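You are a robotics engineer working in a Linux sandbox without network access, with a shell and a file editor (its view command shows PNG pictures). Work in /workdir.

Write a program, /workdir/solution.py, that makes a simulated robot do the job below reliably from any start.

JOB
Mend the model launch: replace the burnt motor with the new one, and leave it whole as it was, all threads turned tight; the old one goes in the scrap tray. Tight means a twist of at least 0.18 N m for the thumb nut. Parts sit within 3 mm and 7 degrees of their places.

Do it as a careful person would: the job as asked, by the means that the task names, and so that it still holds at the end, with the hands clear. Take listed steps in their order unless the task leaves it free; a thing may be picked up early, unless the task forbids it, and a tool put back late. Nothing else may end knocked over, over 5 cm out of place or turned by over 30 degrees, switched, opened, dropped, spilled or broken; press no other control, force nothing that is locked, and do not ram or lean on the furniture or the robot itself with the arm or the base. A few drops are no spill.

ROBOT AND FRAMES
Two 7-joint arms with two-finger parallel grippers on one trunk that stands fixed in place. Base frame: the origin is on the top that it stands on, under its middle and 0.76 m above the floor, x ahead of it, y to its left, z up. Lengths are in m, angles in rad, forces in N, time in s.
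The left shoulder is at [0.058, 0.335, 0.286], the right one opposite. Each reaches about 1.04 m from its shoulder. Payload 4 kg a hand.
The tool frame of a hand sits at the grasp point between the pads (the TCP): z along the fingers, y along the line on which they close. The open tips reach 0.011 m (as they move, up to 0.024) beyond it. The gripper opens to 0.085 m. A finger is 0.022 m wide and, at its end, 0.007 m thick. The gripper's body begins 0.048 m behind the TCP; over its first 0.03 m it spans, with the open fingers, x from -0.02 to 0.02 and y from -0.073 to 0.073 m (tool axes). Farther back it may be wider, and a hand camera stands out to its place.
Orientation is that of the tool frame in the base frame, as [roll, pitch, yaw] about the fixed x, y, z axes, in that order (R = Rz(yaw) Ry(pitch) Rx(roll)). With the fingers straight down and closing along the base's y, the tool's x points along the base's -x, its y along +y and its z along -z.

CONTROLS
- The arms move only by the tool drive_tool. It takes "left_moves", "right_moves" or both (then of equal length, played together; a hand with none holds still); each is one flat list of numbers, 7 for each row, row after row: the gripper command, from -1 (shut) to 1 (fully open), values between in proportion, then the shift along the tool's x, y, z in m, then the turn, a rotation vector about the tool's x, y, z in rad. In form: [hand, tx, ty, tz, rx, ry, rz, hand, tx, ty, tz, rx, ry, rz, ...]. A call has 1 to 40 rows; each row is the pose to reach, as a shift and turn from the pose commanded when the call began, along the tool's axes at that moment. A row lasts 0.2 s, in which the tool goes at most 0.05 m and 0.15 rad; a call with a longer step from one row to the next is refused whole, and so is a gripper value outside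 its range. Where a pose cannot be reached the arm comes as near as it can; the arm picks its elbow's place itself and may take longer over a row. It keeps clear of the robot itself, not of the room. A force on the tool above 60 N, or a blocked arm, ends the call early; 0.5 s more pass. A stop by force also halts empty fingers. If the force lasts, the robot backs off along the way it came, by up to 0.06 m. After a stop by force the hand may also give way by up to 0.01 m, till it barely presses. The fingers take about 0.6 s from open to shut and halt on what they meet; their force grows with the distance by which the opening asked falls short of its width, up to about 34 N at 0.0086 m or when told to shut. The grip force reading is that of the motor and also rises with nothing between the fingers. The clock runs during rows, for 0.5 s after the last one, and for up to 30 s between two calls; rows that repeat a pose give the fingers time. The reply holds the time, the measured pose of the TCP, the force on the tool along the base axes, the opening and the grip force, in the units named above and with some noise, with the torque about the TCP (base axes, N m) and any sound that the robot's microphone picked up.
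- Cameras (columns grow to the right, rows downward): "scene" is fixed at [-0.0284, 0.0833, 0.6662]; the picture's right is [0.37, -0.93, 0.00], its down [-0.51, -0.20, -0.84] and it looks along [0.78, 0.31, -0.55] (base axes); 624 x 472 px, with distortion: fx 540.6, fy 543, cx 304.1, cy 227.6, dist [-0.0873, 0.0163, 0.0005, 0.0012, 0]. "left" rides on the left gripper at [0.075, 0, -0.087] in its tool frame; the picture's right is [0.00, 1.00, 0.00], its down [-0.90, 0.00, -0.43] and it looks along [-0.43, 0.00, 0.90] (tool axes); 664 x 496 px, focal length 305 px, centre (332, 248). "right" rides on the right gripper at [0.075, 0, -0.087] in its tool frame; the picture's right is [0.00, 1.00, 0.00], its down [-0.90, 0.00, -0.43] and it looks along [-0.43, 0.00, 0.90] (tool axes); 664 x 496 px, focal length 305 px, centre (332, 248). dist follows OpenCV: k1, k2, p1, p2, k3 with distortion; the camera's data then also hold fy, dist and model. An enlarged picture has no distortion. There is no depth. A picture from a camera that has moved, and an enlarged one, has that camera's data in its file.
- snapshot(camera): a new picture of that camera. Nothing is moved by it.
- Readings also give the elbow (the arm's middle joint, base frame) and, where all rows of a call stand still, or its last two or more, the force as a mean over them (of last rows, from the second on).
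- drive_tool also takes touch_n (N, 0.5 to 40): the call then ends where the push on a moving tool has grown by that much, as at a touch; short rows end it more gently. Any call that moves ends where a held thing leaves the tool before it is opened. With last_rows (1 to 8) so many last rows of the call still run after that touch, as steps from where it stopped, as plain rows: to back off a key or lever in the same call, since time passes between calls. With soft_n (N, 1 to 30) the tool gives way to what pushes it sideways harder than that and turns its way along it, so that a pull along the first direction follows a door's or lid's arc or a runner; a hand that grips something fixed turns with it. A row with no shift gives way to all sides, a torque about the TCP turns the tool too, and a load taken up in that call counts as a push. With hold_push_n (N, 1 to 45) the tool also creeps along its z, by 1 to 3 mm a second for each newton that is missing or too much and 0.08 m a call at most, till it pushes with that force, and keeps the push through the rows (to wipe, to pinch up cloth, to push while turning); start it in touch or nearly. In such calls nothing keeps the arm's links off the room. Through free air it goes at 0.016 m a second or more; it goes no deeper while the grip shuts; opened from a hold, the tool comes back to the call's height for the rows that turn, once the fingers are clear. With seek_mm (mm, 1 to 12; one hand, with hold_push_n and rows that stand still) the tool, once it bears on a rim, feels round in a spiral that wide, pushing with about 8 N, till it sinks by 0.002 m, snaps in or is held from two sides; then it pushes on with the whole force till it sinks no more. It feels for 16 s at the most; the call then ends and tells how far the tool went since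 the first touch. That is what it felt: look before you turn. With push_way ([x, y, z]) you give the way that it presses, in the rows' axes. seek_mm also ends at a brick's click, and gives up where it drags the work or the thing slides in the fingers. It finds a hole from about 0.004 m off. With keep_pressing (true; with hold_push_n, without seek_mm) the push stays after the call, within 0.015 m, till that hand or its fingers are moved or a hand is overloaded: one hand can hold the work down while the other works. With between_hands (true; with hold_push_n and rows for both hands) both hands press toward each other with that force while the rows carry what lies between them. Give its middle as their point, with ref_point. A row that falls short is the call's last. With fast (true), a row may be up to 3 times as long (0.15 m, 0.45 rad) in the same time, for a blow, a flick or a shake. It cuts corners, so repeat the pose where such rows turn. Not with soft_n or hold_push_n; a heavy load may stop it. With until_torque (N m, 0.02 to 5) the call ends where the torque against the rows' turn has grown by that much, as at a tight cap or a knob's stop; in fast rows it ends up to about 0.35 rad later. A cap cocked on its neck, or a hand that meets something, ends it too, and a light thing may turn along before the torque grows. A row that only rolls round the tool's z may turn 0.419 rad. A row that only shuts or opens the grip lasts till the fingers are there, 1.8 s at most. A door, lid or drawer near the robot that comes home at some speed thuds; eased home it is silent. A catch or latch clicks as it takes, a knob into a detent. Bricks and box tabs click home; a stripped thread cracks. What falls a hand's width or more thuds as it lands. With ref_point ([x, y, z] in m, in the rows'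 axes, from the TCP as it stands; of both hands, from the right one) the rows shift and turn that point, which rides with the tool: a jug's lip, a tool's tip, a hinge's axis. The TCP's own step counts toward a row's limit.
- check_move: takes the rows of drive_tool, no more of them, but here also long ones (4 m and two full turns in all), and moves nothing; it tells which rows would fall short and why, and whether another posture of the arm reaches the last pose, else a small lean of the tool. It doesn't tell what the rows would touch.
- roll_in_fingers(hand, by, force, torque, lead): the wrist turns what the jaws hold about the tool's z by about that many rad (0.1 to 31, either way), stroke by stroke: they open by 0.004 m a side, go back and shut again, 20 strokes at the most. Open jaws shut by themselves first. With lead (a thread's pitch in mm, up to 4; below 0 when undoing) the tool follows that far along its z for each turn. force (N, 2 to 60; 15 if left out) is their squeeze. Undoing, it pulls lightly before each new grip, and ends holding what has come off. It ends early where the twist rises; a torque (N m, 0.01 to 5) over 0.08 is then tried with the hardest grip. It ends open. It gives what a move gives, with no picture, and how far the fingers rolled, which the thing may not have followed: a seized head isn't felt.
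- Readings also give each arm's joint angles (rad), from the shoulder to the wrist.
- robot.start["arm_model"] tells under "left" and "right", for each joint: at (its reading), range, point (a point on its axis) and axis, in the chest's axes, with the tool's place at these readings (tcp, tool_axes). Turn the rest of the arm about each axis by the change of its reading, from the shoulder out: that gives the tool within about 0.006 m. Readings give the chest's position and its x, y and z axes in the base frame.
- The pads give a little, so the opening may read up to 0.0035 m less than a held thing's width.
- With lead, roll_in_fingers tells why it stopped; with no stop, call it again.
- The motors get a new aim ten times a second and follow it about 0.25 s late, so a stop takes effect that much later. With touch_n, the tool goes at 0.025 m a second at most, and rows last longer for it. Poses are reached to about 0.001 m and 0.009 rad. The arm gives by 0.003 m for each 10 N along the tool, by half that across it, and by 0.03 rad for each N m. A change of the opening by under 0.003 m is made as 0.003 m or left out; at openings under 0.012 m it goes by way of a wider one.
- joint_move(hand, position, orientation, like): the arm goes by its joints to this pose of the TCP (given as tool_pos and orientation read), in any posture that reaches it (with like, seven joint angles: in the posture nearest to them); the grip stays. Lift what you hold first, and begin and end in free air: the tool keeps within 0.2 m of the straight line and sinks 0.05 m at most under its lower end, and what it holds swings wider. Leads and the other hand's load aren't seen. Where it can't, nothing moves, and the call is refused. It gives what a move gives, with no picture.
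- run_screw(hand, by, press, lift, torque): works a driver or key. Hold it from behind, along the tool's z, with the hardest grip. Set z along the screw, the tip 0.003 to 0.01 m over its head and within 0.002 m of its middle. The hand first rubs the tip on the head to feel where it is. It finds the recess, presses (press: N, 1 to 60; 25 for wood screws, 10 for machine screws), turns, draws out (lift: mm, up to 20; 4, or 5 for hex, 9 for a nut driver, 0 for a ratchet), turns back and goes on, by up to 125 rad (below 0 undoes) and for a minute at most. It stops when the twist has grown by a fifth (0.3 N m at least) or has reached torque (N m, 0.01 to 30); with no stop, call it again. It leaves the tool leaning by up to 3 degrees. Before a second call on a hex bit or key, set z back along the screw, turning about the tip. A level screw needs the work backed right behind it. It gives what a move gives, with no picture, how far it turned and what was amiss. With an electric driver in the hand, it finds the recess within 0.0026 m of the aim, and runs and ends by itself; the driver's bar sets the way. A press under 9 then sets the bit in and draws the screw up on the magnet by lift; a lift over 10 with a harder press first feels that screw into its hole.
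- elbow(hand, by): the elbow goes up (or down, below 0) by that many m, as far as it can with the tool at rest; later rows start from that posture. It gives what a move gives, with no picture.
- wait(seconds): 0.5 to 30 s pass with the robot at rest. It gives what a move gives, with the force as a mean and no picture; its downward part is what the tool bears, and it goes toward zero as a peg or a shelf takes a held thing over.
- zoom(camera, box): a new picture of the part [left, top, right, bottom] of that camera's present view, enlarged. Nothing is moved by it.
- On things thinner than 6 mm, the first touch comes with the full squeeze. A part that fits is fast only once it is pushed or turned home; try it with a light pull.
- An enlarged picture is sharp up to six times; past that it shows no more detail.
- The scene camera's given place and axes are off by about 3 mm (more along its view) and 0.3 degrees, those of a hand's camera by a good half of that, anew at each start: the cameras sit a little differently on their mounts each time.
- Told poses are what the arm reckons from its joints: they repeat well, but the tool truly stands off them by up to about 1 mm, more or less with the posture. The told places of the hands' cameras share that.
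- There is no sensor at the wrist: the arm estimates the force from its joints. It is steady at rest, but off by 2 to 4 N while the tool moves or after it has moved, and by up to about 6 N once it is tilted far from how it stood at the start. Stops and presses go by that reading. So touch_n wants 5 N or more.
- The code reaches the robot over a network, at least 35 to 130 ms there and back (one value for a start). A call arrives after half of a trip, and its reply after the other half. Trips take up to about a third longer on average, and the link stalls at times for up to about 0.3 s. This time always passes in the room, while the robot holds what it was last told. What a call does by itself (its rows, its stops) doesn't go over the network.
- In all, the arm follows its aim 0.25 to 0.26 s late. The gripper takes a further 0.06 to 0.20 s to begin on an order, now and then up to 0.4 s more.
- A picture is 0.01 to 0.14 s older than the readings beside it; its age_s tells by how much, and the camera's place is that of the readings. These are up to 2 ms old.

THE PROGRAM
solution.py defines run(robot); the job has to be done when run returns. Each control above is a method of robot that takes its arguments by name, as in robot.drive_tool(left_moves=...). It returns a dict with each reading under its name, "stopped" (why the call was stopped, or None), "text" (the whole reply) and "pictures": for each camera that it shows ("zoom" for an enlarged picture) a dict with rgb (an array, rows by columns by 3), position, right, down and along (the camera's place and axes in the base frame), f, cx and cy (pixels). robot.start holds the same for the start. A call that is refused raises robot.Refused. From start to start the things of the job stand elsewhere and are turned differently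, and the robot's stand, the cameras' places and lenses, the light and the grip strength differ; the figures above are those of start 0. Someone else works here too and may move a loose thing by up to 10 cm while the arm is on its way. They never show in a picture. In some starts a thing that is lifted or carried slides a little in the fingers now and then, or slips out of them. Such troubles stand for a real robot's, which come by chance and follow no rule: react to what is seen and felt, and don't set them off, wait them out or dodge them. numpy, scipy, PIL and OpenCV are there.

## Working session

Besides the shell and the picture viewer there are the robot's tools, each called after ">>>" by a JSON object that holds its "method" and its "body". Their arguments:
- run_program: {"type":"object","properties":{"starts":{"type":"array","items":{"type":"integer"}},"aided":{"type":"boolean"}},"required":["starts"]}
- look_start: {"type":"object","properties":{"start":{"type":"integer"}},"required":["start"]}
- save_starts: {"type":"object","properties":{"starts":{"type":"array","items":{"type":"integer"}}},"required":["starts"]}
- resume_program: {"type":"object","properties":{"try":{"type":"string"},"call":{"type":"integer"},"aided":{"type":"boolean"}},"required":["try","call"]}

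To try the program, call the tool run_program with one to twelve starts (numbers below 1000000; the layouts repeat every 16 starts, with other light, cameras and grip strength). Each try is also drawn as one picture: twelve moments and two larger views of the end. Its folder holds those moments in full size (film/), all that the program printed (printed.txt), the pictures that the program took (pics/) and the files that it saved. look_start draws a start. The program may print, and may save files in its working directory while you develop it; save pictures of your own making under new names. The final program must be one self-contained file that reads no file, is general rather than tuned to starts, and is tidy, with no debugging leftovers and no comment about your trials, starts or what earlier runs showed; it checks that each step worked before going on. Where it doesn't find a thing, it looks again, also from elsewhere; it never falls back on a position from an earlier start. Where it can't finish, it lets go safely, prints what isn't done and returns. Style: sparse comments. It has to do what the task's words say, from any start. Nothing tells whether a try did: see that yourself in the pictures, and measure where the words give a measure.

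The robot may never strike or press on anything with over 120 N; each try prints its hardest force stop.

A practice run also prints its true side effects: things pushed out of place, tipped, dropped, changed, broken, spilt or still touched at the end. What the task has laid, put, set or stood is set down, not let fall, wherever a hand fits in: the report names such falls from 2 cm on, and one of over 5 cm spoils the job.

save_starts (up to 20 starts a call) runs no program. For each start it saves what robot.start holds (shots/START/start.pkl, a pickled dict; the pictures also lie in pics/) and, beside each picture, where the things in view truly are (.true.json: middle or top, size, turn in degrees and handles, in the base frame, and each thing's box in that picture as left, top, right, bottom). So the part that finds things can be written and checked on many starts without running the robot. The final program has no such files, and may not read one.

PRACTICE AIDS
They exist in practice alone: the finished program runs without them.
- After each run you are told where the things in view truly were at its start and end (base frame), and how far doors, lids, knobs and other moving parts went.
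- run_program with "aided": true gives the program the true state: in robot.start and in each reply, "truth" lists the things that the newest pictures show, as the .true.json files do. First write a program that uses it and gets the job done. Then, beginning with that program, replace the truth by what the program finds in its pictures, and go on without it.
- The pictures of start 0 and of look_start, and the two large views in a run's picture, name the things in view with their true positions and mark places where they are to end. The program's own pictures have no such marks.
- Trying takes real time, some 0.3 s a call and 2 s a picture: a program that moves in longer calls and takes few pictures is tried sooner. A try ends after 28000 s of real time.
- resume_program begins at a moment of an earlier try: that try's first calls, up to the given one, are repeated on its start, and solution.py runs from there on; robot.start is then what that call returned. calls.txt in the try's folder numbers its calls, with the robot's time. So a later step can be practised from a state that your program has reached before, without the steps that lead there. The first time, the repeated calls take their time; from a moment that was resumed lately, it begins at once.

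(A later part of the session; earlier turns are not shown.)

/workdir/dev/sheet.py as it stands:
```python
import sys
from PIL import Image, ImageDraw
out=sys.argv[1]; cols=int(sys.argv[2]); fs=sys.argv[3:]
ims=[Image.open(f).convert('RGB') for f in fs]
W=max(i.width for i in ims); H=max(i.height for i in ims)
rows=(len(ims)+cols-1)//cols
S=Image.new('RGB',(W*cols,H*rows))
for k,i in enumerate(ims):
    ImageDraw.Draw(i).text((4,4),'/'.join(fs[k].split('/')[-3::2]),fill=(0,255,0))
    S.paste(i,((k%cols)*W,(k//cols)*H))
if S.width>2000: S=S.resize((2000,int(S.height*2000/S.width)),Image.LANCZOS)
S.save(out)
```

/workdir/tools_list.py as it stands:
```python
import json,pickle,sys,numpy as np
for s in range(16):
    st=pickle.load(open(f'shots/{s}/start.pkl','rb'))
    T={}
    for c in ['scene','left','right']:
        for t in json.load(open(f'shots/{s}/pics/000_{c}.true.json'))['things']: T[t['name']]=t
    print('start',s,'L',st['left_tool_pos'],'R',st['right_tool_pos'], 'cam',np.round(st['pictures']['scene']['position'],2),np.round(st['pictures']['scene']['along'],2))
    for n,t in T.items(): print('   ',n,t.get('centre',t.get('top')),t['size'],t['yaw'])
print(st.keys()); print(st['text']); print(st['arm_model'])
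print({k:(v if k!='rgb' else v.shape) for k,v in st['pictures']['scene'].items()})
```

```bash
cd /workdir; cat solution.py | sed -n 55,200p; python3 tools_list.py; ls runs/008_start16/pics
```

```text
    Rc = np.array([ri, np.cross(al, ri), al]).T
    R = Rot.from_matrix(Rc @ CAM_R.T).as_matrix()
    return np.array(eye) - R @ CAM_P, R
def jm(a, p, R, **kw):
    a.last = a.r.joint_move(hand=a.h, position=[float(v) for v in p], orientation=[float(v) for v in Rot.from_matrix(R).as_euler('xyz')], **kw)
    a.sync()
def zoom_at(a, P, half):
    p, R = a.meas(); Rc = R @ CAM_R
    d = Rc.T @ (np.array(P) - p - R @ CAM_P)
    u, v = 332 + 305*d[0]/d[2], 248 + 305*d[1]/d[2]
    r = max(56, min(330, 305*half/d[2]))
    u = np.clip(u, r, 664-r); v = np.clip(v, r*.747, 496-r*.747)
    return a.r.zoom(camera=a.h, box=[int(u-r), int(v-r*.747), int(u+r), int(v+r*.747)])
def G(w): return float(np.clip(w/0.085*2-1, -1, 1))
def say(r):
    print('   |', ' | '.join(l for l in r['text'].split('\n') if not l.startswith(('right_','chest','left_','t:','left j','right j'))))

import sys
Z = np.array([0,0,1.]); SH = np.array([0.058,0.335,0.286])
def dirv(y): return np.array([np.cos(y), np.sin(y), 0])
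def lean(p, yaw, ang):
    d = (np.array(p)-SH)*[1,1,0]; d /= np.linalg.norm(d)
    return Rot.from_rotvec(-np.cross(Z, d)*ang).as_matrix() @ down(yaw)
def need(p, lim=0.70):
    for ang in np.radians(np.arange(0,50,1.)):
        if np.linalg.norm(p - 0.31*lean(p,0,ang)[:,2] - SH) < lim: return ang
def run(robot):
    out = sys.stdout; sys.stdout = open('log.txt','w',buffering=1)
    try: job(robot)
    except Exception as e:
        import traceback; traceback.print_exc(file=sys.stdout); print('FAIL', repr(e), file=out)
    sys.stdout = out
def job(robot):
    a = Arm(robot); T = {}; seen = {}; a.yaw = 0
    def upd(tag=''):
        T.update(truth(a.last)); a.show(tag); print('       q', a.last['left_joint angles'])
        for n in ('launch hull','new motor','motor clamp','thumb nut','burnt motor','scrap tray'):
            t = T[n]; v = (t.get('centre', t.get('top')), t['yaw'], t.get('tilt'))
            if seen.get(n) != v: print('      ', n, v); seen[n] = v
    def P(n): return np.array(T[n].get('centre', T[n].get('top')))
    def Y(n): return np.radians(T[n]['yaw'])
    def to(p, yaw, ang=0, **kw):
        n = int(abs(yaw-a.yaw)//2)+1; p0 = a.p; y0 = a.yaw
        for i in range(1, n+1):
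            q = p0 + (np.array(p)-p0)*i/n
            a.go(q, lean(q, y0+(yaw-y0)*i/n, ang), **kw)
        a.yaw = yaw
    def wrap(y): return -((-y) % (2*np.pi))
    def xy(p, z): return np.array([p[0], p[1], z])
    def held(w, tag):
        upd(tag)
        if abs(a.last['left_gripper_width'] - w) > 0.004:
            a.last = robot.wait(seconds=2); robot.snapshot(camera='scene'); upd('lost'); raise RuntimeError('lost '+tag)
    def boat(u, z): return xy(P('launch hull') + (u-0.0157)*dirv(Y('launch hull')), z)
    def spot(avoid):
        best = None
        for x in np.arange(0.55, 0.72, 0.01):
            for y in np.arange(0.24, 0.42, 0.01):
                p = np.array([x,y,0]); v = np.cross(dirv(Y('launch hull')), p-P('launch hull'))[2]
                c = min([abs(v)-0.10, np.linalg.norm((p-P('scrap tray'))[:2])-0.085] + [np.linalg.norm((p-P(n))[:2])-0.05 for n in avoid])
                if best is None or c > best[0]: best = (c, p)
        return best[1]
    def pick(n, off, z, yawf, wopen, w, ang=0):
        for k in range(3):
            p = P(n) + off*dirv(Y(n))
            to(xy(p, a.p[2]), yawf(), max(ang, need(xy(p, a.p[2]), 0.72)), g=G(wopen)); to(xy(p, z+0.045), yawf(), ang); upd('over '+n)
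            if np.linalg.norm(P(n) + off*dirv(Y(n)) - p) < 0.004: break
            to(xy(a.p, 0.125), a.yaw, ang)
        p = xy(p, z-0.024) - 0.024*a.R[:,2]
        a.go(p + 0.015*Z); a.go(p, step=0.005, touch_n=7); upd('at '+n)
        a.go(g=-1, hold=4); held(w, 'grip '+n)
        a.go(a.p+0.025*Z, step=0.008); held(w, 'lift '+n); a.go(xy(a.p, 0.125), step=0.02); held(w, 'up '+n)
    def put(n, p, z, yaw, w, ang=0):
        to(xy(p, 0.125), yaw, ang, step=0.03); held(w, 'carry '+n)
        to(xy(p, z+0.015), yaw, ang, step=0.03); held(w, 'low '+n)
        a.go(xy(p, z-0.01), step=0.003, touch_n=6); upd('down '+n)
        a.go(g=G(w+0.012), hold=2); a.go(xy(a.p, 0.125)); upd('left '+n)
    def fit(n, target, zhover, zend, w, ang, push, off=0):
        yaw = Y('launch hull') - np.pi
        to(xy(target(), 0.125), yaw, ang, step=0.03); held(w, 'carry '+n)
        a.go(a.p + xy(target() - P(n) - off*dirv(Y(n)), 0) + (zhover-P(n)[2])*Z, step=0.02); held(w, 'hover '+n)
        zoom_at(a, a.p - 0.02*Z, 0.05)
        a.go(a.p + xy(target() - P(n) - off*dirv(Y(n)), 0)); upd('aim')
        r = a.go(a.p + (zend-0.004-P(n)[2])*Z, step=0.002, touch_n=push); upd('seat '+n); say(r)
    def roll(**kw):
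        for i in range(8):
            a.last = r = robot.roll_in_fingers(hand='left', **kw); a.sync(); upd('roll'); say(r)
            if r['stopped']: return r
    upd('start')
    yb = Y('launch hull') - np.pi
    to([0.62,0.43,0.25], -1.5); to(boat(0, 0.14), yb, g=G(0.045)); upd('over nut'); robot.snapshot(camera='left')
    a.go(xy(P('thumb nut'), 0.094), step=0.01)
    def spin(ang, **kw):
        n = int(np.ceil(abs(ang)/0.418)); rows = []
        for i in range(1, n+1): rows += [a.g, 0,0,0, 0,0, ang*i/n]
        a.last = robot.drive_tool(left_moves=[float(v) for v in rows], **kw); a.R = a.R @ Rot.from_rotvec([0,0,ang]).as_matrix()
        if a.last['stopped'] or 'reach' in a.last['text']: say(a.last); a.sync()
    S = np.radians(240)
    spin(S/2)
    mode = int(robot.start['left_tool_pos'][0]*1e4 + robot.start['pictures']['left']['age_s']*1e3) % 2
    print('mode', mode)
    for k in range(14):
        a.go(g=-1 if k == 0 else G(0.022)); upd('grip %d' % k)
        spin(-S); a.go(a.p + 0.00067*Z*(k < 9)); upd('turned %d' % k)
        if k >= 7:
            z0 = P('thumb nut')[2]
            a.go(a.p + 0.002*Z, hold=2); upd('pull2')
            a.go(a.p + 0.002*Z, hold=2); upd('pull4')
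            if P('thumb nut')[2] > z0 + 0.0025 and P('launch hull')[2] < 0.0305:
                print('OFF THREAD', k)
                if mode == 0 or k > 11: break
            a.go(a.p - 0.004*Z, hold=2); upd('back')
        a.go(g=G(0.036)); upd('open'); spin(S)
    a.go(a.p + 0.008*Z, step=0.004); upd('lifted')
    spin(0.5)
    a.go(a.p - 0.015*Z, step=0.002, touch_n=6); upd('on stud')
    a.go(a.p - 0.001*Z, hold=2); upd('pressed')
    for k in range(13):
        spin(S, **({'until_torque': 0.3} if k > 6 else {})); st = a.last['stopped']; upd('turned in %d' % k)
        if st: break
        a.go(g=G(0.036)); spin(-S); a.go(a.p - 0.00067*Z*(k < 9)); a.go(g=G(0.022)); upd('grip')
    a.last = robot.wait(seconds=1); upd('wait')
    a.go(g=G(0.036)); a.last = robot.wait(seconds=1); upd('open')
    roll(by=3, force=20, lead=1.0, torque=0.25)
start 0 L [0.4418, 0.6096, 0.2918] R [0.3757, 0.0175, 0.2869] cam [-0.03  0.08  0.67] [ 0.78  0.31 -0.55]
    launch hull [0.736, 0.475, 0.03] [0.38, 0.12, 0.1] -17.0
    new motor [0.61, 0.273, -0.008] [0.057, 0.03, 0.023] -23.0
    motor clamp [0.726, 0.478, 0.062] [0.08, 0.02, 0.01] -17.0
    thumb nut [0.721, 0.48, 0.075] [0.027, 0.027, 0.016] -17.0
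    burnt motor [0.763, 0.467, 0.045] [0.057, 0.03, 0.023] -17.0
    scrap tray [0.853, 0.287, -0.016] [0.11, 0.08] -4.0
    launch leaflet [0.757, 0.703, 0.113] [0.42, 0.193, 0.265] 0.0
start 1 L [0.4328, 0.4541, 0.3065] R [0.3733, 0.0421, 0.3017] cam [1.32 0.1  0.69] [-0.71  0.29 -0.64]
    launch hull [0.724, 0.462, 0.03] [0.38, 0.12, 0.1] -17.0
    new motor [0.608, 0.294, -0.008] [0.057, 0.03, 0.023] 66.0
    motor clamp [0.714, 0.465, 0.062] [0.08, 0.02, 0.01] -17.0
    thumb nut [0.709, 0.466, 0.075] [0.027, 0.027, 0.016] -17.0
    burnt motor [0.751, 0.454, 0.045] [0.057, 0.03, 0.023] -17.0
    scrap tray [0.834, 0.275, -0.016] [0.11, 0.08] 12.0
start 2 L [0.4156, 0.5405, 0.2708] R [0.3762, 0.0072, 0.3557] cam [1.43 0.31 0.69] [-0.8   0.03 -0.61]
    launch hull [0.751, 0.453, 0.03] [0.38, 0.12, 0.1] 2.0
    new motor [0.628, 0.283, -0.008] [0.057, 0.03, 0.023] 114.0
    motor clamp [0.74, 0.453, 0.062] [0.08, 0.02, 0.01] 2.0
    thumb nut [0.735, 0.452, 0.075] [0.027, 0.027, 0.016] 2.0
    burnt motor [0.779, 0.454, 0.045] [0.057, 0.03, 0.023] 2.0
    scrap tray [0.891, 0.29, -0.016] [0.11, 0.08] -27.0
    launch leaflet [0.744, 0.724, 0.113] [0.42, 0.193, 0.265] 8.0
start 3 L [0.416, 0.4595, 0.2926] R [0.3745, 0.0319, 0.2982] cam [1.2  0.02 0.76] [-0.61  0.32 -0.72]
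    launch hull [0.701, 0.457, 0.03] [0.38, 0.12, 0.1] -7.0
    new motor [0.689, 0.306, -0.008] [0.057, 0.03, 0.023] -126.0
    motor clamp [0.691, 0.459, 0.062] [0.08, 0.02, 0.01] -7.0
    thumb nut [0.686, 0.459, 0.075] [0.027, 0.027, 0.016] -7.0
    burnt motor [0.729, 0.454, 0.045] [0.057, 0.03, 0.023] -7.0
    scrap tray [0.837, 0.274, -0.016] [0.11, 0.08] -10.0
start 4 L [0.4259, 0.5691, 0.2858] R [0.4522, 0.0827, 0.2796] cam [0.18 0.21 0.83] [ 0.63  0.2  -0.75]
    launch hull [0.74, 0.482, 0.03] [0.38, 0.12, 0.1] -2.0
    new motor [0.615, 0.357, -0.008] [0.057, 0.03, 0.023] 112.0
    motor clamp [0.729, 0.482, 0.062] [0.08, 0.02, 0.01] -2.0
    thumb nut [0.724, 0.482, 0.075] [0.027, 0.027, 0.016] -2.0
    burnt motor [0.768, 0.481, 0.045] [0.057, 0.03, 0.023] -2.0
    scrap tray [0.761, 0.315, -0.016] [0.11, 0.08] -63.0
    launch leaflet [0.735, 0.736, 0.113] [0.42, 0.193, 0.265] -1.0
start 5 L [0.4442, 0.5583, 0.259] R [0.3715, 0.058, 0.2304] cam [ 1.09 -0.    0.82] [-0.52  0.41 -0.75]
    launch hull [0.731, 0.474, 0.03] [0.38, 0.12, 0.1] -4.0
    new motor [0.619, 0.332, -0.008] [0.057, 0.03, 0.023] -64.0
    motor clamp [0.72, 0.475, 0.062] [0.08, 0.02, 0.01] -4.0
    thumb nut [0.715, 0.475, 0.075] [0.027, 0.027, 0.016] -4.0
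    burnt motor [0.759, 0.472, 0.045] [0.057, 0.03, 0.023] -4.0
    scrap tray [0.747, 0.331, -0.016] [0.11, 0.08] -178.0
    launch leaflet [0.744, 0.757, 0.113] [0.42, 0.193, 0.265] -1.0
start 6 L [0.4154, 0.4843, 0.2836] R [0.3726, 0.0504, 0.2306] cam [ 1.24 -0.04  1.18] [-0.49  0.31 -0.82]
    launch hull [0.698, 0.459, 0.03] [0.38, 0.12, 0.1] 15.0
    new motor [0.612, 0.268, -0.008] [0.057, 0.03, 0.023] -159.0
    motor clamp [0.688, 0.456, 0.062] [0.08, 0.02, 0.01] 15.0
    thumb nut [0.683, 0.455, 0.075] [0.027, 0.027, 0.016] 15.0
    burnt motor [0.725, 0.466, 0.045] [0.057, 0.03, 0.023] 15.0
    scrap tray [0.754, 0.281, -0.016] [0.11, 0.08] -5.0
    launch leaflet [0.736, 0.706, 0.113] [0.42, 0.193, 0.265] 3.0
start 7 L [0.4596, 0.4972, 0.2863] R [0.372, 0.0585, 0.3264] cam [1.13 0.1  0.87] [-0.52  0.27 -0.81]
    launch hull [0.736, 0.496, 0.03] [0.38, 0.12, 0.1] 3.0
    new motor [0.624, 0.276, -0.008] [0.057, 0.03, 0.023] -105.0
    motor clamp [0.725, 0.495, 0.062] [0.08, 0.02, 0.01] 3.0
    thumb nut [0.72, 0.495, 0.075] [0.027, 0.027, 0.016] 3.0
    burnt motor [0.763, 0.498, 0.045] [0.057, 0.03, 0.023] 3.0
    scrap tray [0.799, 0.318, -0.016] [0.11, 0.08] 141.0
    launch leaflet [0.754, 0.755, 0.113] [0.42, 0.193, 0.265] -1.0
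start 8 L [0.4387, 0.6111, 0.3014] R [0.3726, 0.0532, 0.2512] cam [1.44 0.28 0.64] [-0.82  0.1  -0.57]
    launch hull [0.74, 0.469, 0.03] [0.38, 0.12, 0.1] -7.0
    new motor [0.664, 0.3, -0.008] [0.057, 0.03, 0.023] 8.0
    motor clamp [0.729, 0.47, 0.062] [0.08, 0.02, 0.01] -7.0
    thumb nut [0.724, 0.471, 0.075] [0.027, 0.027, 0.016] -7.0
    burnt motor [0.767, 0.465, 0.045] [0.057, 0.03, 0.023] -7.0
    scrap tray [0.821, 0.285, -0.016] [0.11, 0.08] -155.0
start 9 L [0.4684, 0.5244, 0.3267] R [0.3757, 0.0294, 0.263] cam [ 1.18 -0.1   0.73] [-0.58  0.46 -0.68]
    launch hull [0.735, 0.463, 0.03] [0.38, 0.12, 0.1] -5.0
    new motor [0.68, 0.294, -0.008] [0.057, 0.03, 0.023] -90.0
    motor clamp [0.724, 0.464, 0.062] [0.08, 0.02, 0.01] -5.0
    thumb nut [0.719, 0.464, 0.075] [0.027, 0.027, 0.016] -5.0
    burnt motor [0.763, 0.46, 0.045] [0.057, 0.03, 0.023] -5.0
    scrap tray [0.858, 0.263, -0.016] [0.11, 0.08] -3.0
    launch leaflet [0.743, 0.704, 0.113] [0.42, 0.193, 0.265] 6.0
start 10 L [0.439, 0.5897, 0.3114] R [0.371, 0.0626, 0.2309] cam [1.27 0.2  0.76] [-0.67  0.22 -0.71]
    launch hull [0.726, 0.519, 0.03] [0.38, 0.12, 0.1] -21.0
    new motor [0.646, 0.313, -0.008] [0.057, 0.03, 0.023] 132.0
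    motor clamp [0.716, 0.522, 0.062] [0.08, 0.02, 0.01] -21.0
    thumb nut [0.711, 0.524, 0.075] [0.027, 0.027, 0.016] -21.0
    burnt motor [0.752, 0.509, 0.045] [0.057, 0.03, 0.023] -21.0
    scrap tray [0.83, 0.326, -0.016] [0.11, 0.08] 9.0
    launch leaflet [0.743, 0.76, 0.113] [0.42, 0.193, 0.265] 1.0
start 11 L [0.4224, 0.6223, 0.297] R [0.3732, 0.0415, 0.269] cam [1.32 0.13 0.67] [-0.75  0.27 -0.61]
    launch hull [0.727, 0.497, 0.03] [0.38, 0.12, 0.1] 6.0
    new motor [0.861, 0.338, -0.008] [0.057, 0.03, 0.023] 107.0
    motor clamp [0.716, 0.496, 0.062] [0.08, 0.02, 0.01] 6.0
    thumb nut [0.711, 0.496, 0.075] [0.027, 0.027, 0.016] 6.0
    burnt motor [0.755, 0.501, 0.045] [0.057, 0.03, 0.023] 6.0
    scrap tray [0.598, 0.275, -0.006] [0.12, 0.09, 0.028] -14.0
    launch leaflet [0.737, 0.751, 0.113] [0.42, 0.193, 0.265] -2.0
start 12 L [0.4075, 0.4387, 0.3146] R [0.3741, 0.0383, 0.3157] cam [1.39 0.23 0.69] [-0.76  0.14 -0.64]
    launch hull [0.71, 0.462, 0.03] [0.38, 0.12, 0.1] -4.0
    new motor [0.608, 0.34, -0.008] [0.057, 0.03, 0.023] -119.0
    motor clamp [0.699, 0.462, 0.062] [0.08, 0.02, 0.01] -4.0
    thumb nut [0.694, 0.463, 0.075] [0.027, 0.027, 0.016] -4.0
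    burnt motor [0.738, 0.46, 0.045] [0.057, 0.03, 0.023] -4.0
    scrap tray [0.895, 0.293, -0.016] [0.11, 0.08] 37.0
start 13 L [0.3637, 0.5108, 0.355] R [0.3711, 0.0627, 0.3319] cam [ 1.36 -0.11  1.07] [-0.6   0.38 -0.71]
    launch hull [0.744, 0.46, 0.03] [0.38, 0.12, 0.1] 7.0
    new motor [0.597, 0.304, -0.008] [0.057, 0.03, 0.023] 7.0
    motor clamp [0.733, 0.459, 0.062] [0.08, 0.02, 0.01] 7.0
    thumb nut [0.728, 0.458, 0.075] [0.027, 0.027, 0.016] 7.0
    burnt motor [0.772, 0.463, 0.045] [0.057, 0.03, 0.023] 7.0
    scrap tray [0.743, 0.293, -0.016] [0.11, 0.08] -81.0
start 14 L [0.405, 0.4785, 0.3196] R [0.3732, 0.0512, 0.2309] cam [1.34 0.08 0.66] [-0.72  0.31 -0.62]
    launch hull [0.73, 0.502, 0.03] [0.38, 0.12, 0.1] -5.0
    new motor [0.569, 0.276, -0.008] [0.057, 0.03, 0.023] -27.0
    motor clamp [0.719, 0.503, 0.062] [0.08, 0.02, 0.01] -5.0
    thumb nut [0.714, 0.503, 0.075] [0.027, 0.027, 0.016] -5.0
    burnt motor [0.758, 0.5, 0.045] [0.057, 0.03, 0.023] -5.0
    scrap tray [0.897, 0.333, -0.016] [0.11, 0.08] -155.0
start 15 L [0.3618, 0.5556, 0.3607] R [0.3762, 0.0017, 0.2654] cam [ 1.19 -0.23  0.6 ] [-0.65  0.61 -0.46]
    launch hull [0.728, 0.471, 0.03] [0.38, 0.12, 0.1] -12.0
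    new motor [0.728, 0.288, -0.008] [0.057, 0.03, 0.023] -103.0
    motor clamp [0.717, 0.473, 0.062] [0.08, 0.02, 0.01] -12.0
    thumb nut [0.712, 0.474, 0.075] [0.027, 0.027, 0.016] -12.0
    burnt motor [0.755, 0.465, 0.045] [0.057, 0.03, 0.023] -12.0
    scrap tray [0.594, 0.287, -0.016] [0.11, 0.08] 161.0
dict_keys(['stopped', 'text', 't', 'left_tool_pos', 'left_orientation', 'left_force', 'left_ft_torque', 'left_gripper_width', 'left_grasp_force', 'left_joint angles', 'left_elbow', 'right_tool_pos', 'right_orientation', 'right_force', 'right_ft_torque', 'right_gripper_width', 'right_grasp_force', 'right_joint angles', 'right_elbow', 'chest position', 'chest axes', 'pictures', 'arm_model'])
t: 0.0
left_tool_pos: [0.3618, 0.5556, 0.3607]
left_orientation: [-3.141, 0.0, -3.142]
left_force: [0.0, 0.0, 0.0]
left_ft_torque: [0.0, 0.0, 0.0]
left_gripper_width: 0.0851
left_grasp_force: 0.0
left_joint angles: [-0.361, 0.15, 0.342, 1.527, -0.051, 1.471, -2.438]
left_elbow: [0.119, 0.3581, 0.702]
right_tool_pos: [0.3762, 0.0017, 0.2654]
right_orientation: [-3.141, 0.0, 3.142]
right_force: [0.0, 0.0, 0.0]
right_ft_torque: [0.0, 0.0, 0.0]
right_gripper_width: 0.0851
right_grasp_force: 0.1
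right_joint angles: [0.791, 0.391, -0.023, 1.503, 0.009, 1.246, 2.327]
right_elbow: [0.1759, -0.2201, 0.675]
chest position: [0.0, 0.0, 0.2858]
chest axes: [[1.0, 0.0, 0.0], [0.0, 1.0, 0.0], [0.0, 0.0, 1.0]]
{'left': {'at': [-0.36041, 0.15027, 0.34174, 1.52786, -0.05044, 1.47219, -2.43805], 'range': [[-3.05433, 3.05433], [-2.19911, 2.19911], [-3.05433, 3.05433], [0.03491, 2.53073], [-3.05433, 3.05433], [-2.04204, 2.04204], [-3.05433, 3.05433]], 'point': [[0.06, 0.33, -0.1283], [0.0581, 0.335, 0.0], [0.0853, 0.3521, 0.208], [0.1189, 0.3583, 0.4157], [0.2812, 0.4877, 0.3949], [0.3617, 0.5557, 0.3844], [0.3618, 0.5556, 0.217]], 'axis': [[0.0, 0.0, -1.0], [-0.3527, 0.9357, 0.0], [0.1402, 0.0528, 0.9887], [-0.6424, 0.7648, 0.0502], [0.7588, 0.6438, -0.0985], [-0.647, 0.7625, 0.0001], [-0.0001, 0.0, -1.0]], 'slides': [False, False, False, False, False, False, False], 'tcp': [0.3618, 0.5556, 0.0749], 'tool_axes': [[-1.0, -0.0002, 0.0001], [-0.0002, 1.0, 0.0], [-0.0001, 0.0, -1.0]]}, 'right': {'at': [0.79081, 0.39095, -0.02269, 1.50325, 0.00908, 1.24704, 2.3274], 'range': [[-3.05433, 3.05433], [-2.19911, 2.19911], [-3.05433, 3.05433], [0.03491, 2.53073], [-3.05433, 3.05433], [-2.04204, 2.04204], [-3.05433, 3.05433]], 'point': [[0.06, -0.33, -0.1283], [0.0638, -0.3338, 0.0], [0.1247, -0.2813, 0.1945], [0.1765, -0.2199, 0.3891], [0.3075, -0.0717, 0.3229], [0.3762, 0.0015, 0.2893], [0.3762, 0.0017, 0.1218]], 'axis': [[0.0, 0.0, 1.0], [-0.711, 0.7032, 0.0], [-0.268, -0.271, -0.9245], [-0.7256, 0.6881, 0.0087], [-0.6505, -0.6899, 0.3177], [-0.7275, 0.6861, 0.0001], [-0.0003, -0.0005, 1.0]], 'slides': [False, False, False, False, False, False, False], 'tcp': [0.3762, 0.0018, -0.0202], 'tool_axes': [[-1.0, -0.0005, -0.0003], [-0.0005, 1.0, 0.0005], [0.0003, 0.0005, -1.0]]}}
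{'position': array([ 1.1902, -0.2332,  0.603 ]), 'right': array([0.6882, 0.7255, 0.    ]), 'down': array([ 0.3317, -0.3146, -0.8894]), 'along': array([-0.6453,  0.6121, -0.4572]), 'f': 488.4, 'cx': 304.1, 'cy': 227.6, 'fy': 490.5, 'dist': array([-0.0873,  0.0163,  0.0005,  0.0012,  0.    ]), 'model': 'radial', 'age_s': 0.119, 'rgb': (472, 624, 3)}
000_left.json
000_left.png
000_right.json
000_right.png
000_scene.json
000_scene.png
002_left.json
002_left.png
004_left.json
004_left.png
007_left.json
007_left.png
008_zoom.json
008_zoom.png
010_left.json
010_left.png
013_left.json
013_left.png
014_zoom.json
014_zoom.png
017_left.json
017_left.png
018_zoom.json
018_zoom.png
```

View /workdir/start0/pics/000_scene.png

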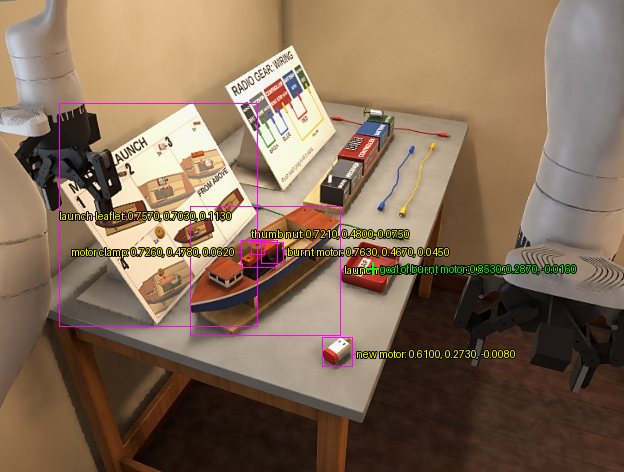

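```bash
cd /workdir; python3 dev/sheet.py /tmp/s1.png 3 runs/008_start{16,17,18,19,20,21}/pics/002_left.png; python3 dev/sheet.py /tmp/s2.png 3 runs/008_start{16,17,18,19,20,21}/pics/007_left.png
```

```text
(no output)
```

View /tmp/s1.png

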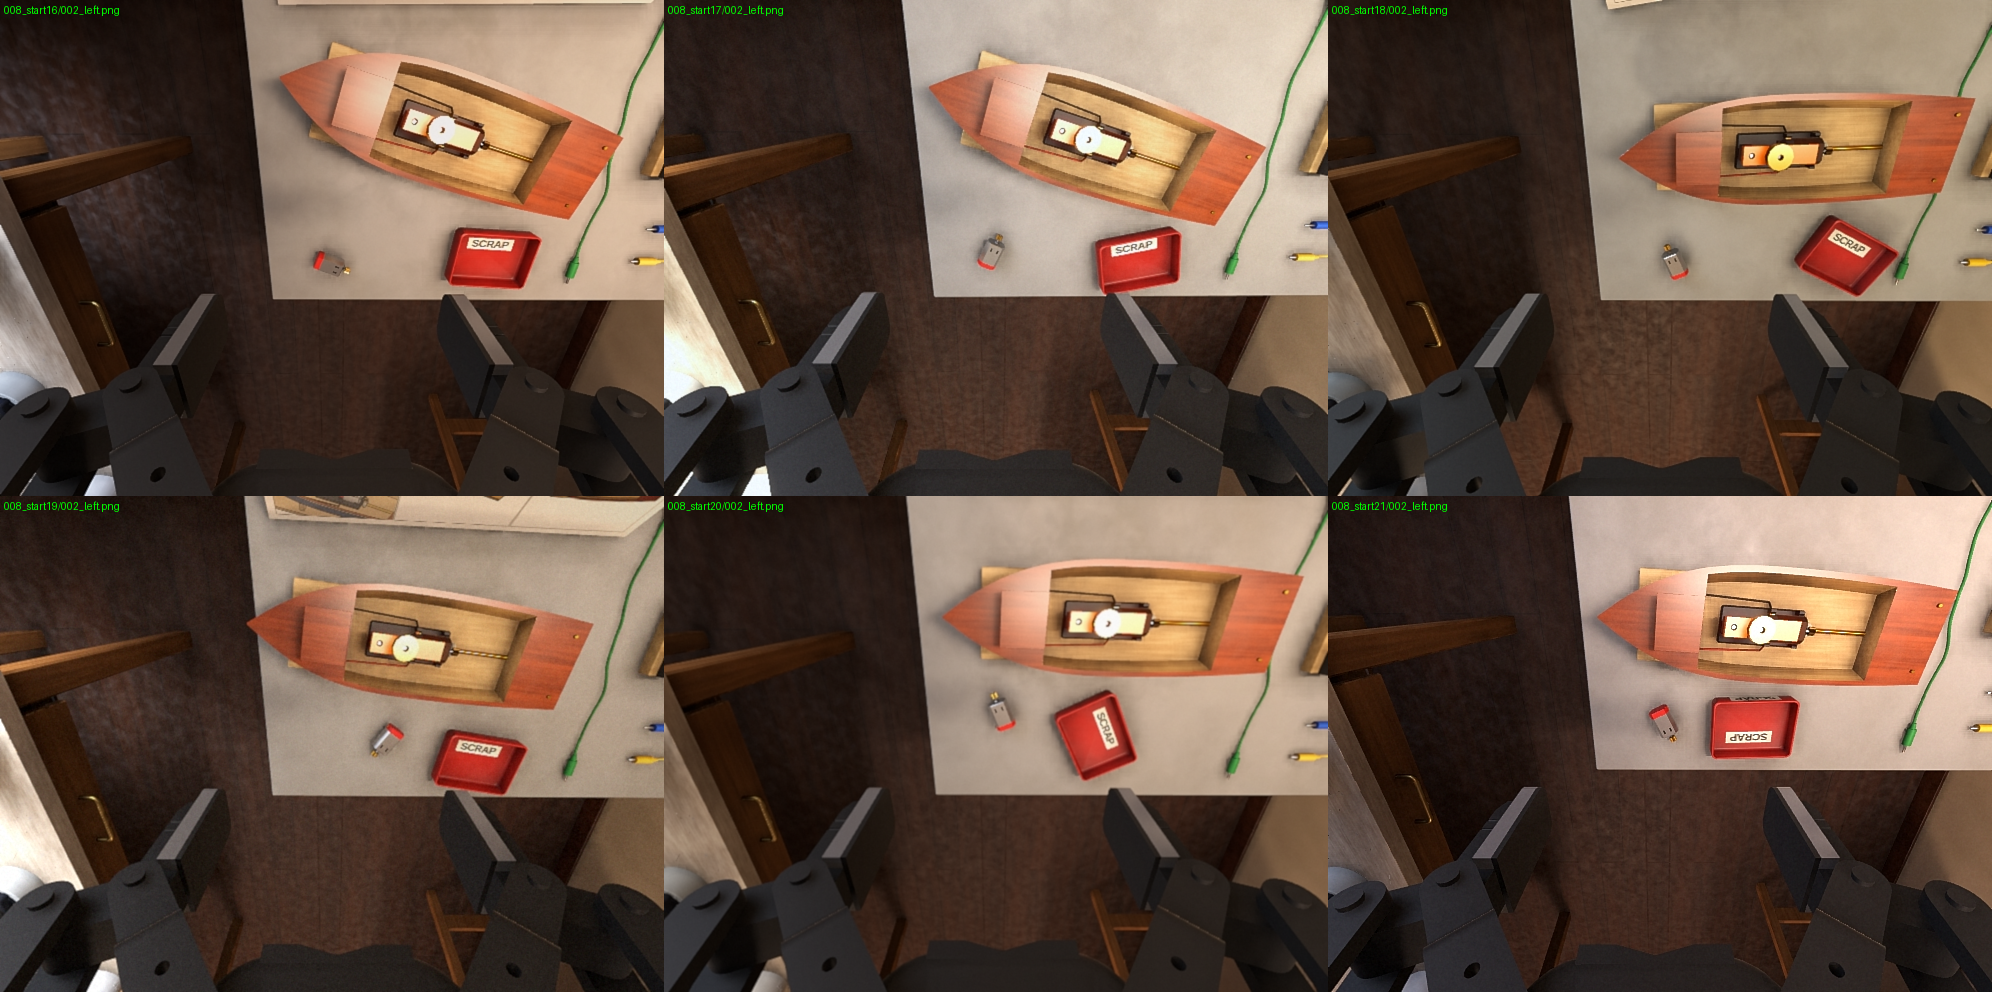

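View /tmp/s2.png

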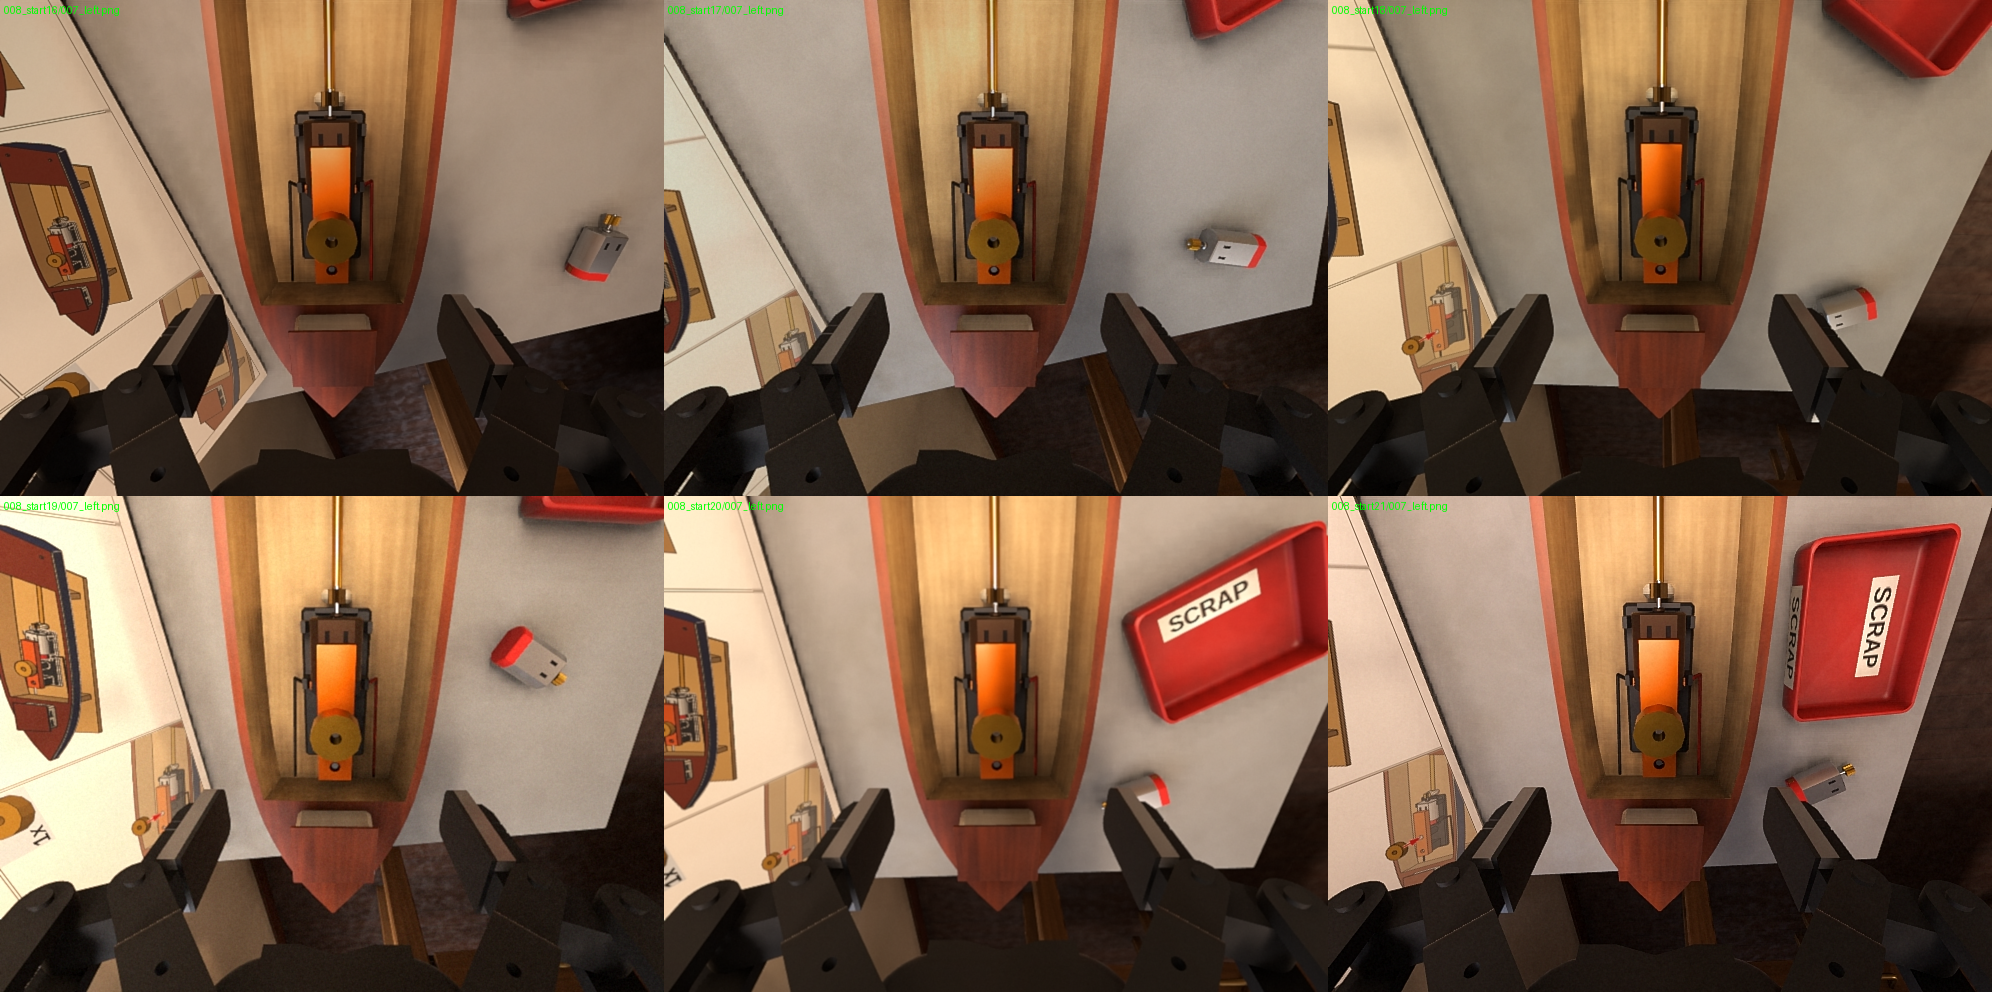

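```bash
cd /workdir; ls runs/011_start48/pics/; python3 dev/sheet.py /tmp/s1.png 3 runs/011_start48/pics/*zoom.png
```

```text
000_left.json
000_left.png
000_right.json
000_right.png
000_scene.json
000_scene.png
004_left.json
004_left.png
013_zoom.json
013_zoom.png
027_zoom.json
027_zoom.png
048_left.json
048_left.png
049_zoom.json
049_zoom.png
060_zoom.json
060_zoom.png
065_zoom.json
065_zoom.png
076_zoom.json
076_zoom.png
081_zoom.json
081_zoom.png
092_zoom.json
092_zoom.png
102_zoom.json
102_zoom.png
```

View /tmp/s1.png

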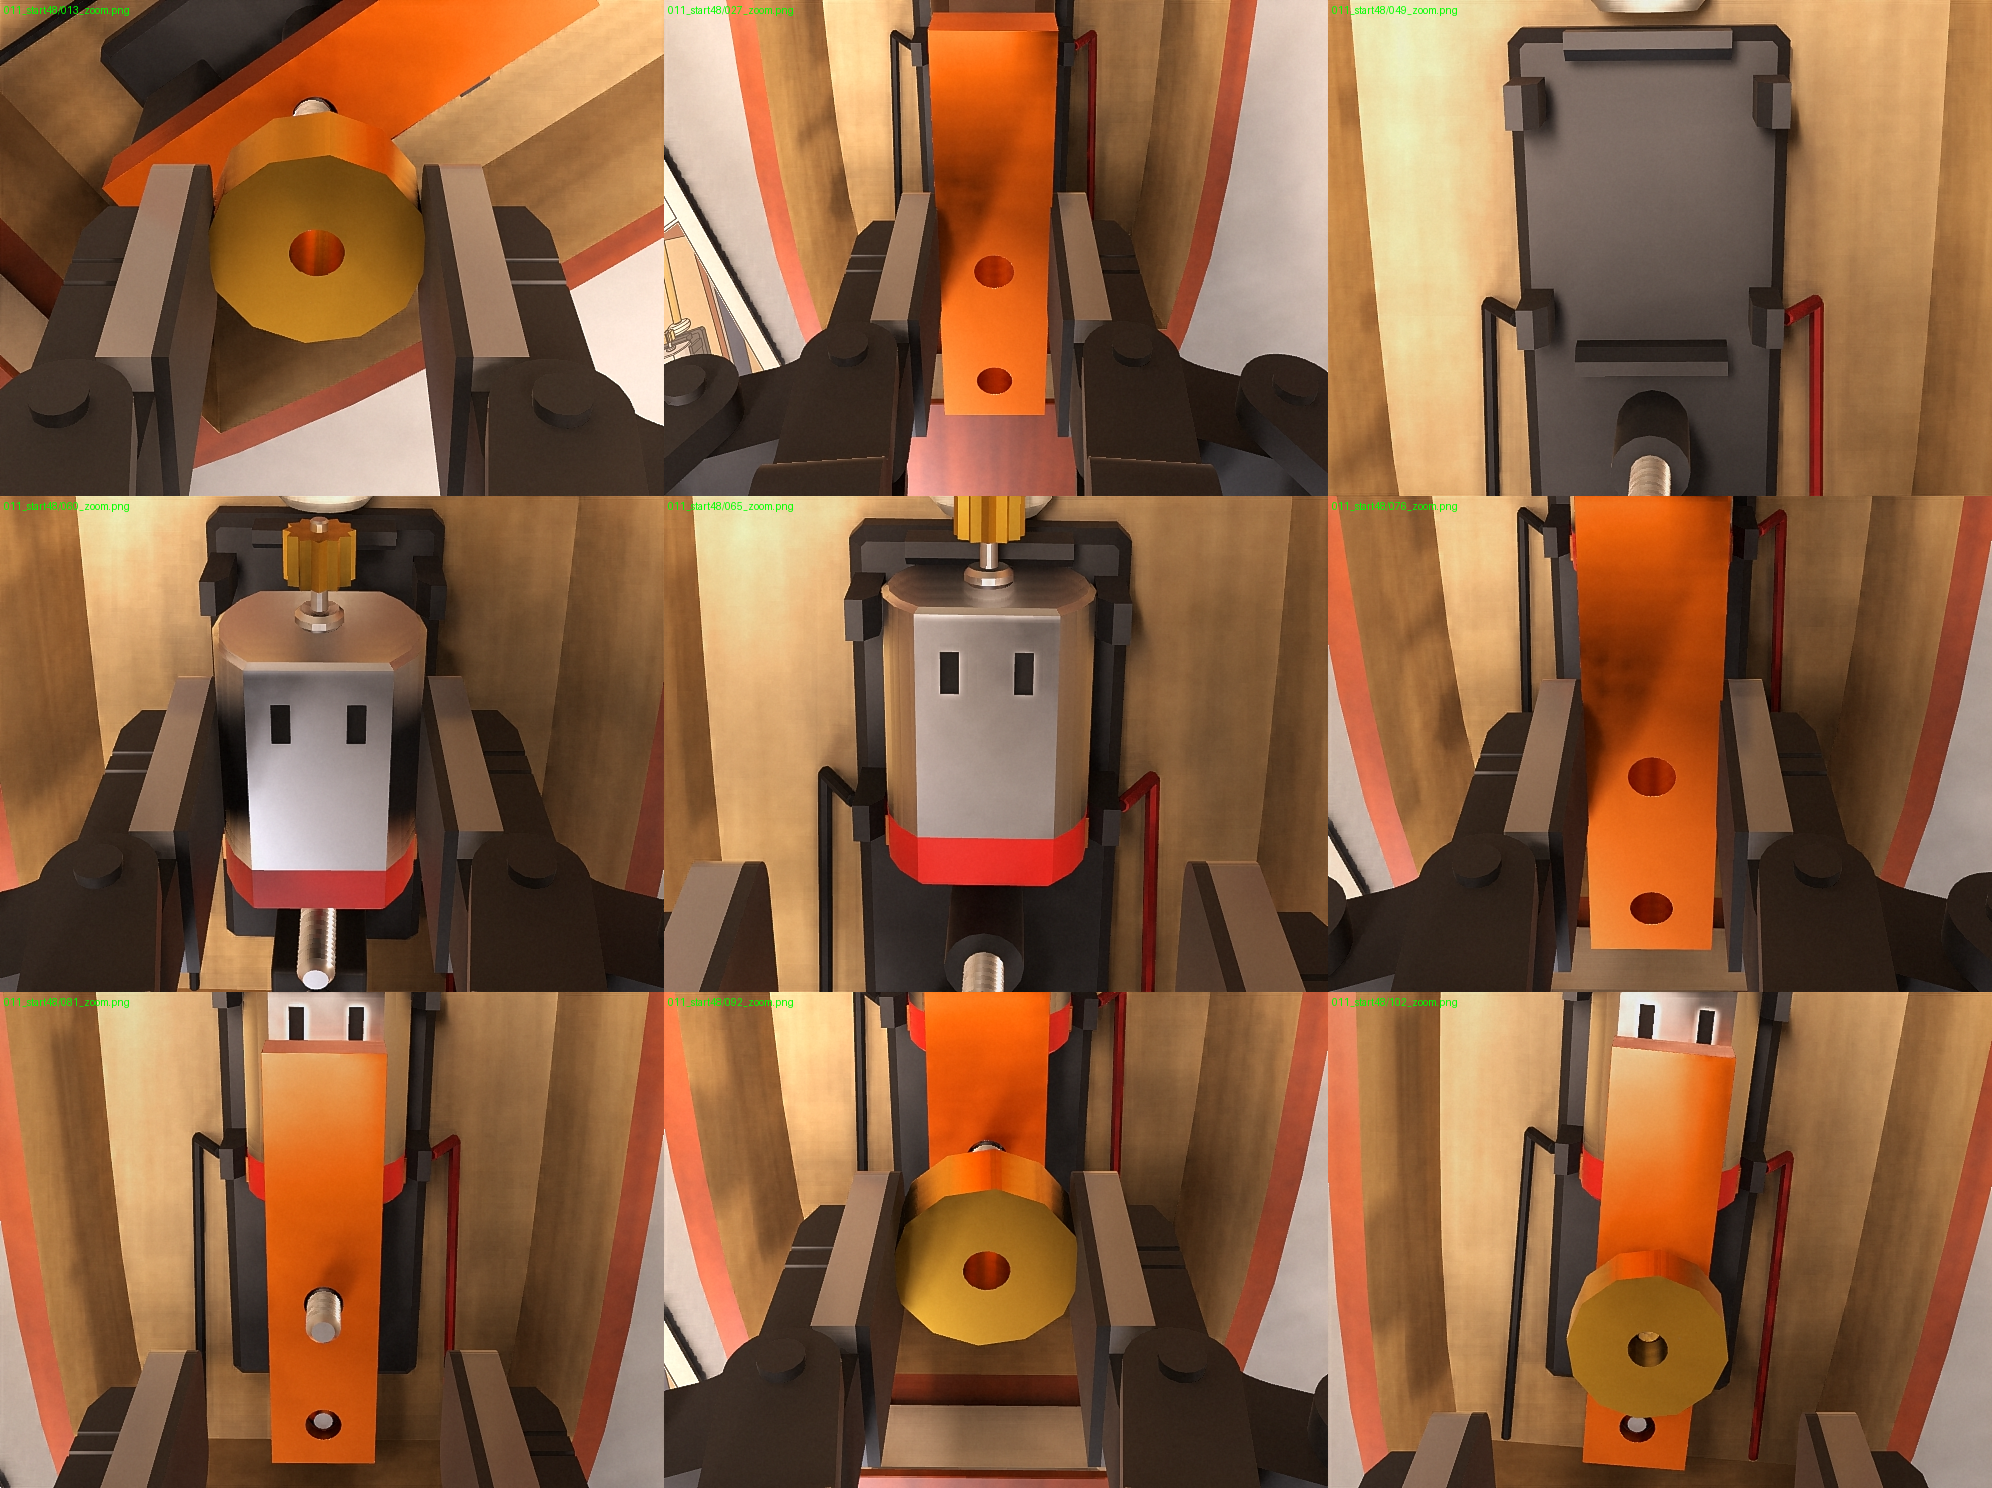

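```bash
cd /workdir; ls runs/005_start9/pics/*.png runs/006_start9/pics/*.png runs/007_start9/pics/*.png runs/004_start9/pics/*.png runs/003_start9/pics/*.png runs/002_start9/pics/*.png| tr '\n' ' '; python3 dev/sheet.py /tmp/s1.png 4 $(ls runs/006_start9/pics/*.png | grep -v 000_ | head -16)
```

```text
runs/002_start9/pics/000_left.png runs/002_start9/pics/000_right.png runs/002_start9/pics/000_scene.png runs/002_start9/pics/001_zoom.png runs/002_start9/pics/004_left.png runs/002_start9/pics/005_zoom.png runs/002_start9/pics/008_left.png runs/002_start9/pics/009_zoom.png runs/002_start9/pics/012_left.png runs/002_start9/pics/013_zoom.png runs/002_start9/pics/016_left.png runs/003_start9/pics/000_left.png runs/003_start9/pics/000_right.png runs/003_start9/pics/000_scene.png runs/003_start9/pics/002_zoom.png runs/003_start9/pics/007_zoom.png runs/003_start9/pics/009_left.png runs/003_start9/pics/012_zoom.png runs/003_start9/pics/013_left.png runs/004_start9/pics/019_zoom.png runs/004_start9/pics/020_left.png runs/005_start9/pics/021_zoom.png runs/005_start9/pics/022_zoom.png runs/005_start9/pics/029_zoom.png runs/005_start9/pics/032_zoom.png runs/005_start9/pics/033_zoom.png runs/005_start9/pics/037_zoom.png runs/005_start9/pics/039_zoom.png runs/005_start9/pics/040_zoom.png runs/005_start9/pics/047_zoom.png runs/005_start9/pics/051_zoom.png runs/005_start9/pics/052_zoom.png runs/006_start9/pics/034_zoom.png runs/006_start9/pics/047_zoom.png runs/006_start9/pics/053_zoom.png runs/006_start9/pics/060_zoom.png runs/006_start9/pics/063_zoom.png runs/006_start9/pics/065_zoom.png runs/006_start9/pics/067_zoom.png runs/006_start9/pics/070_zoom.png runs/006_start9/pics/072_zoom.png runs/006_start9/pics/076_zoom.png runs/006_start9/pics/078_zoom.png runs/006_start9/pics/080_zoom.png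 ls: cannot access 'runs/007_start9/pics/*.png': No such file or directory
```

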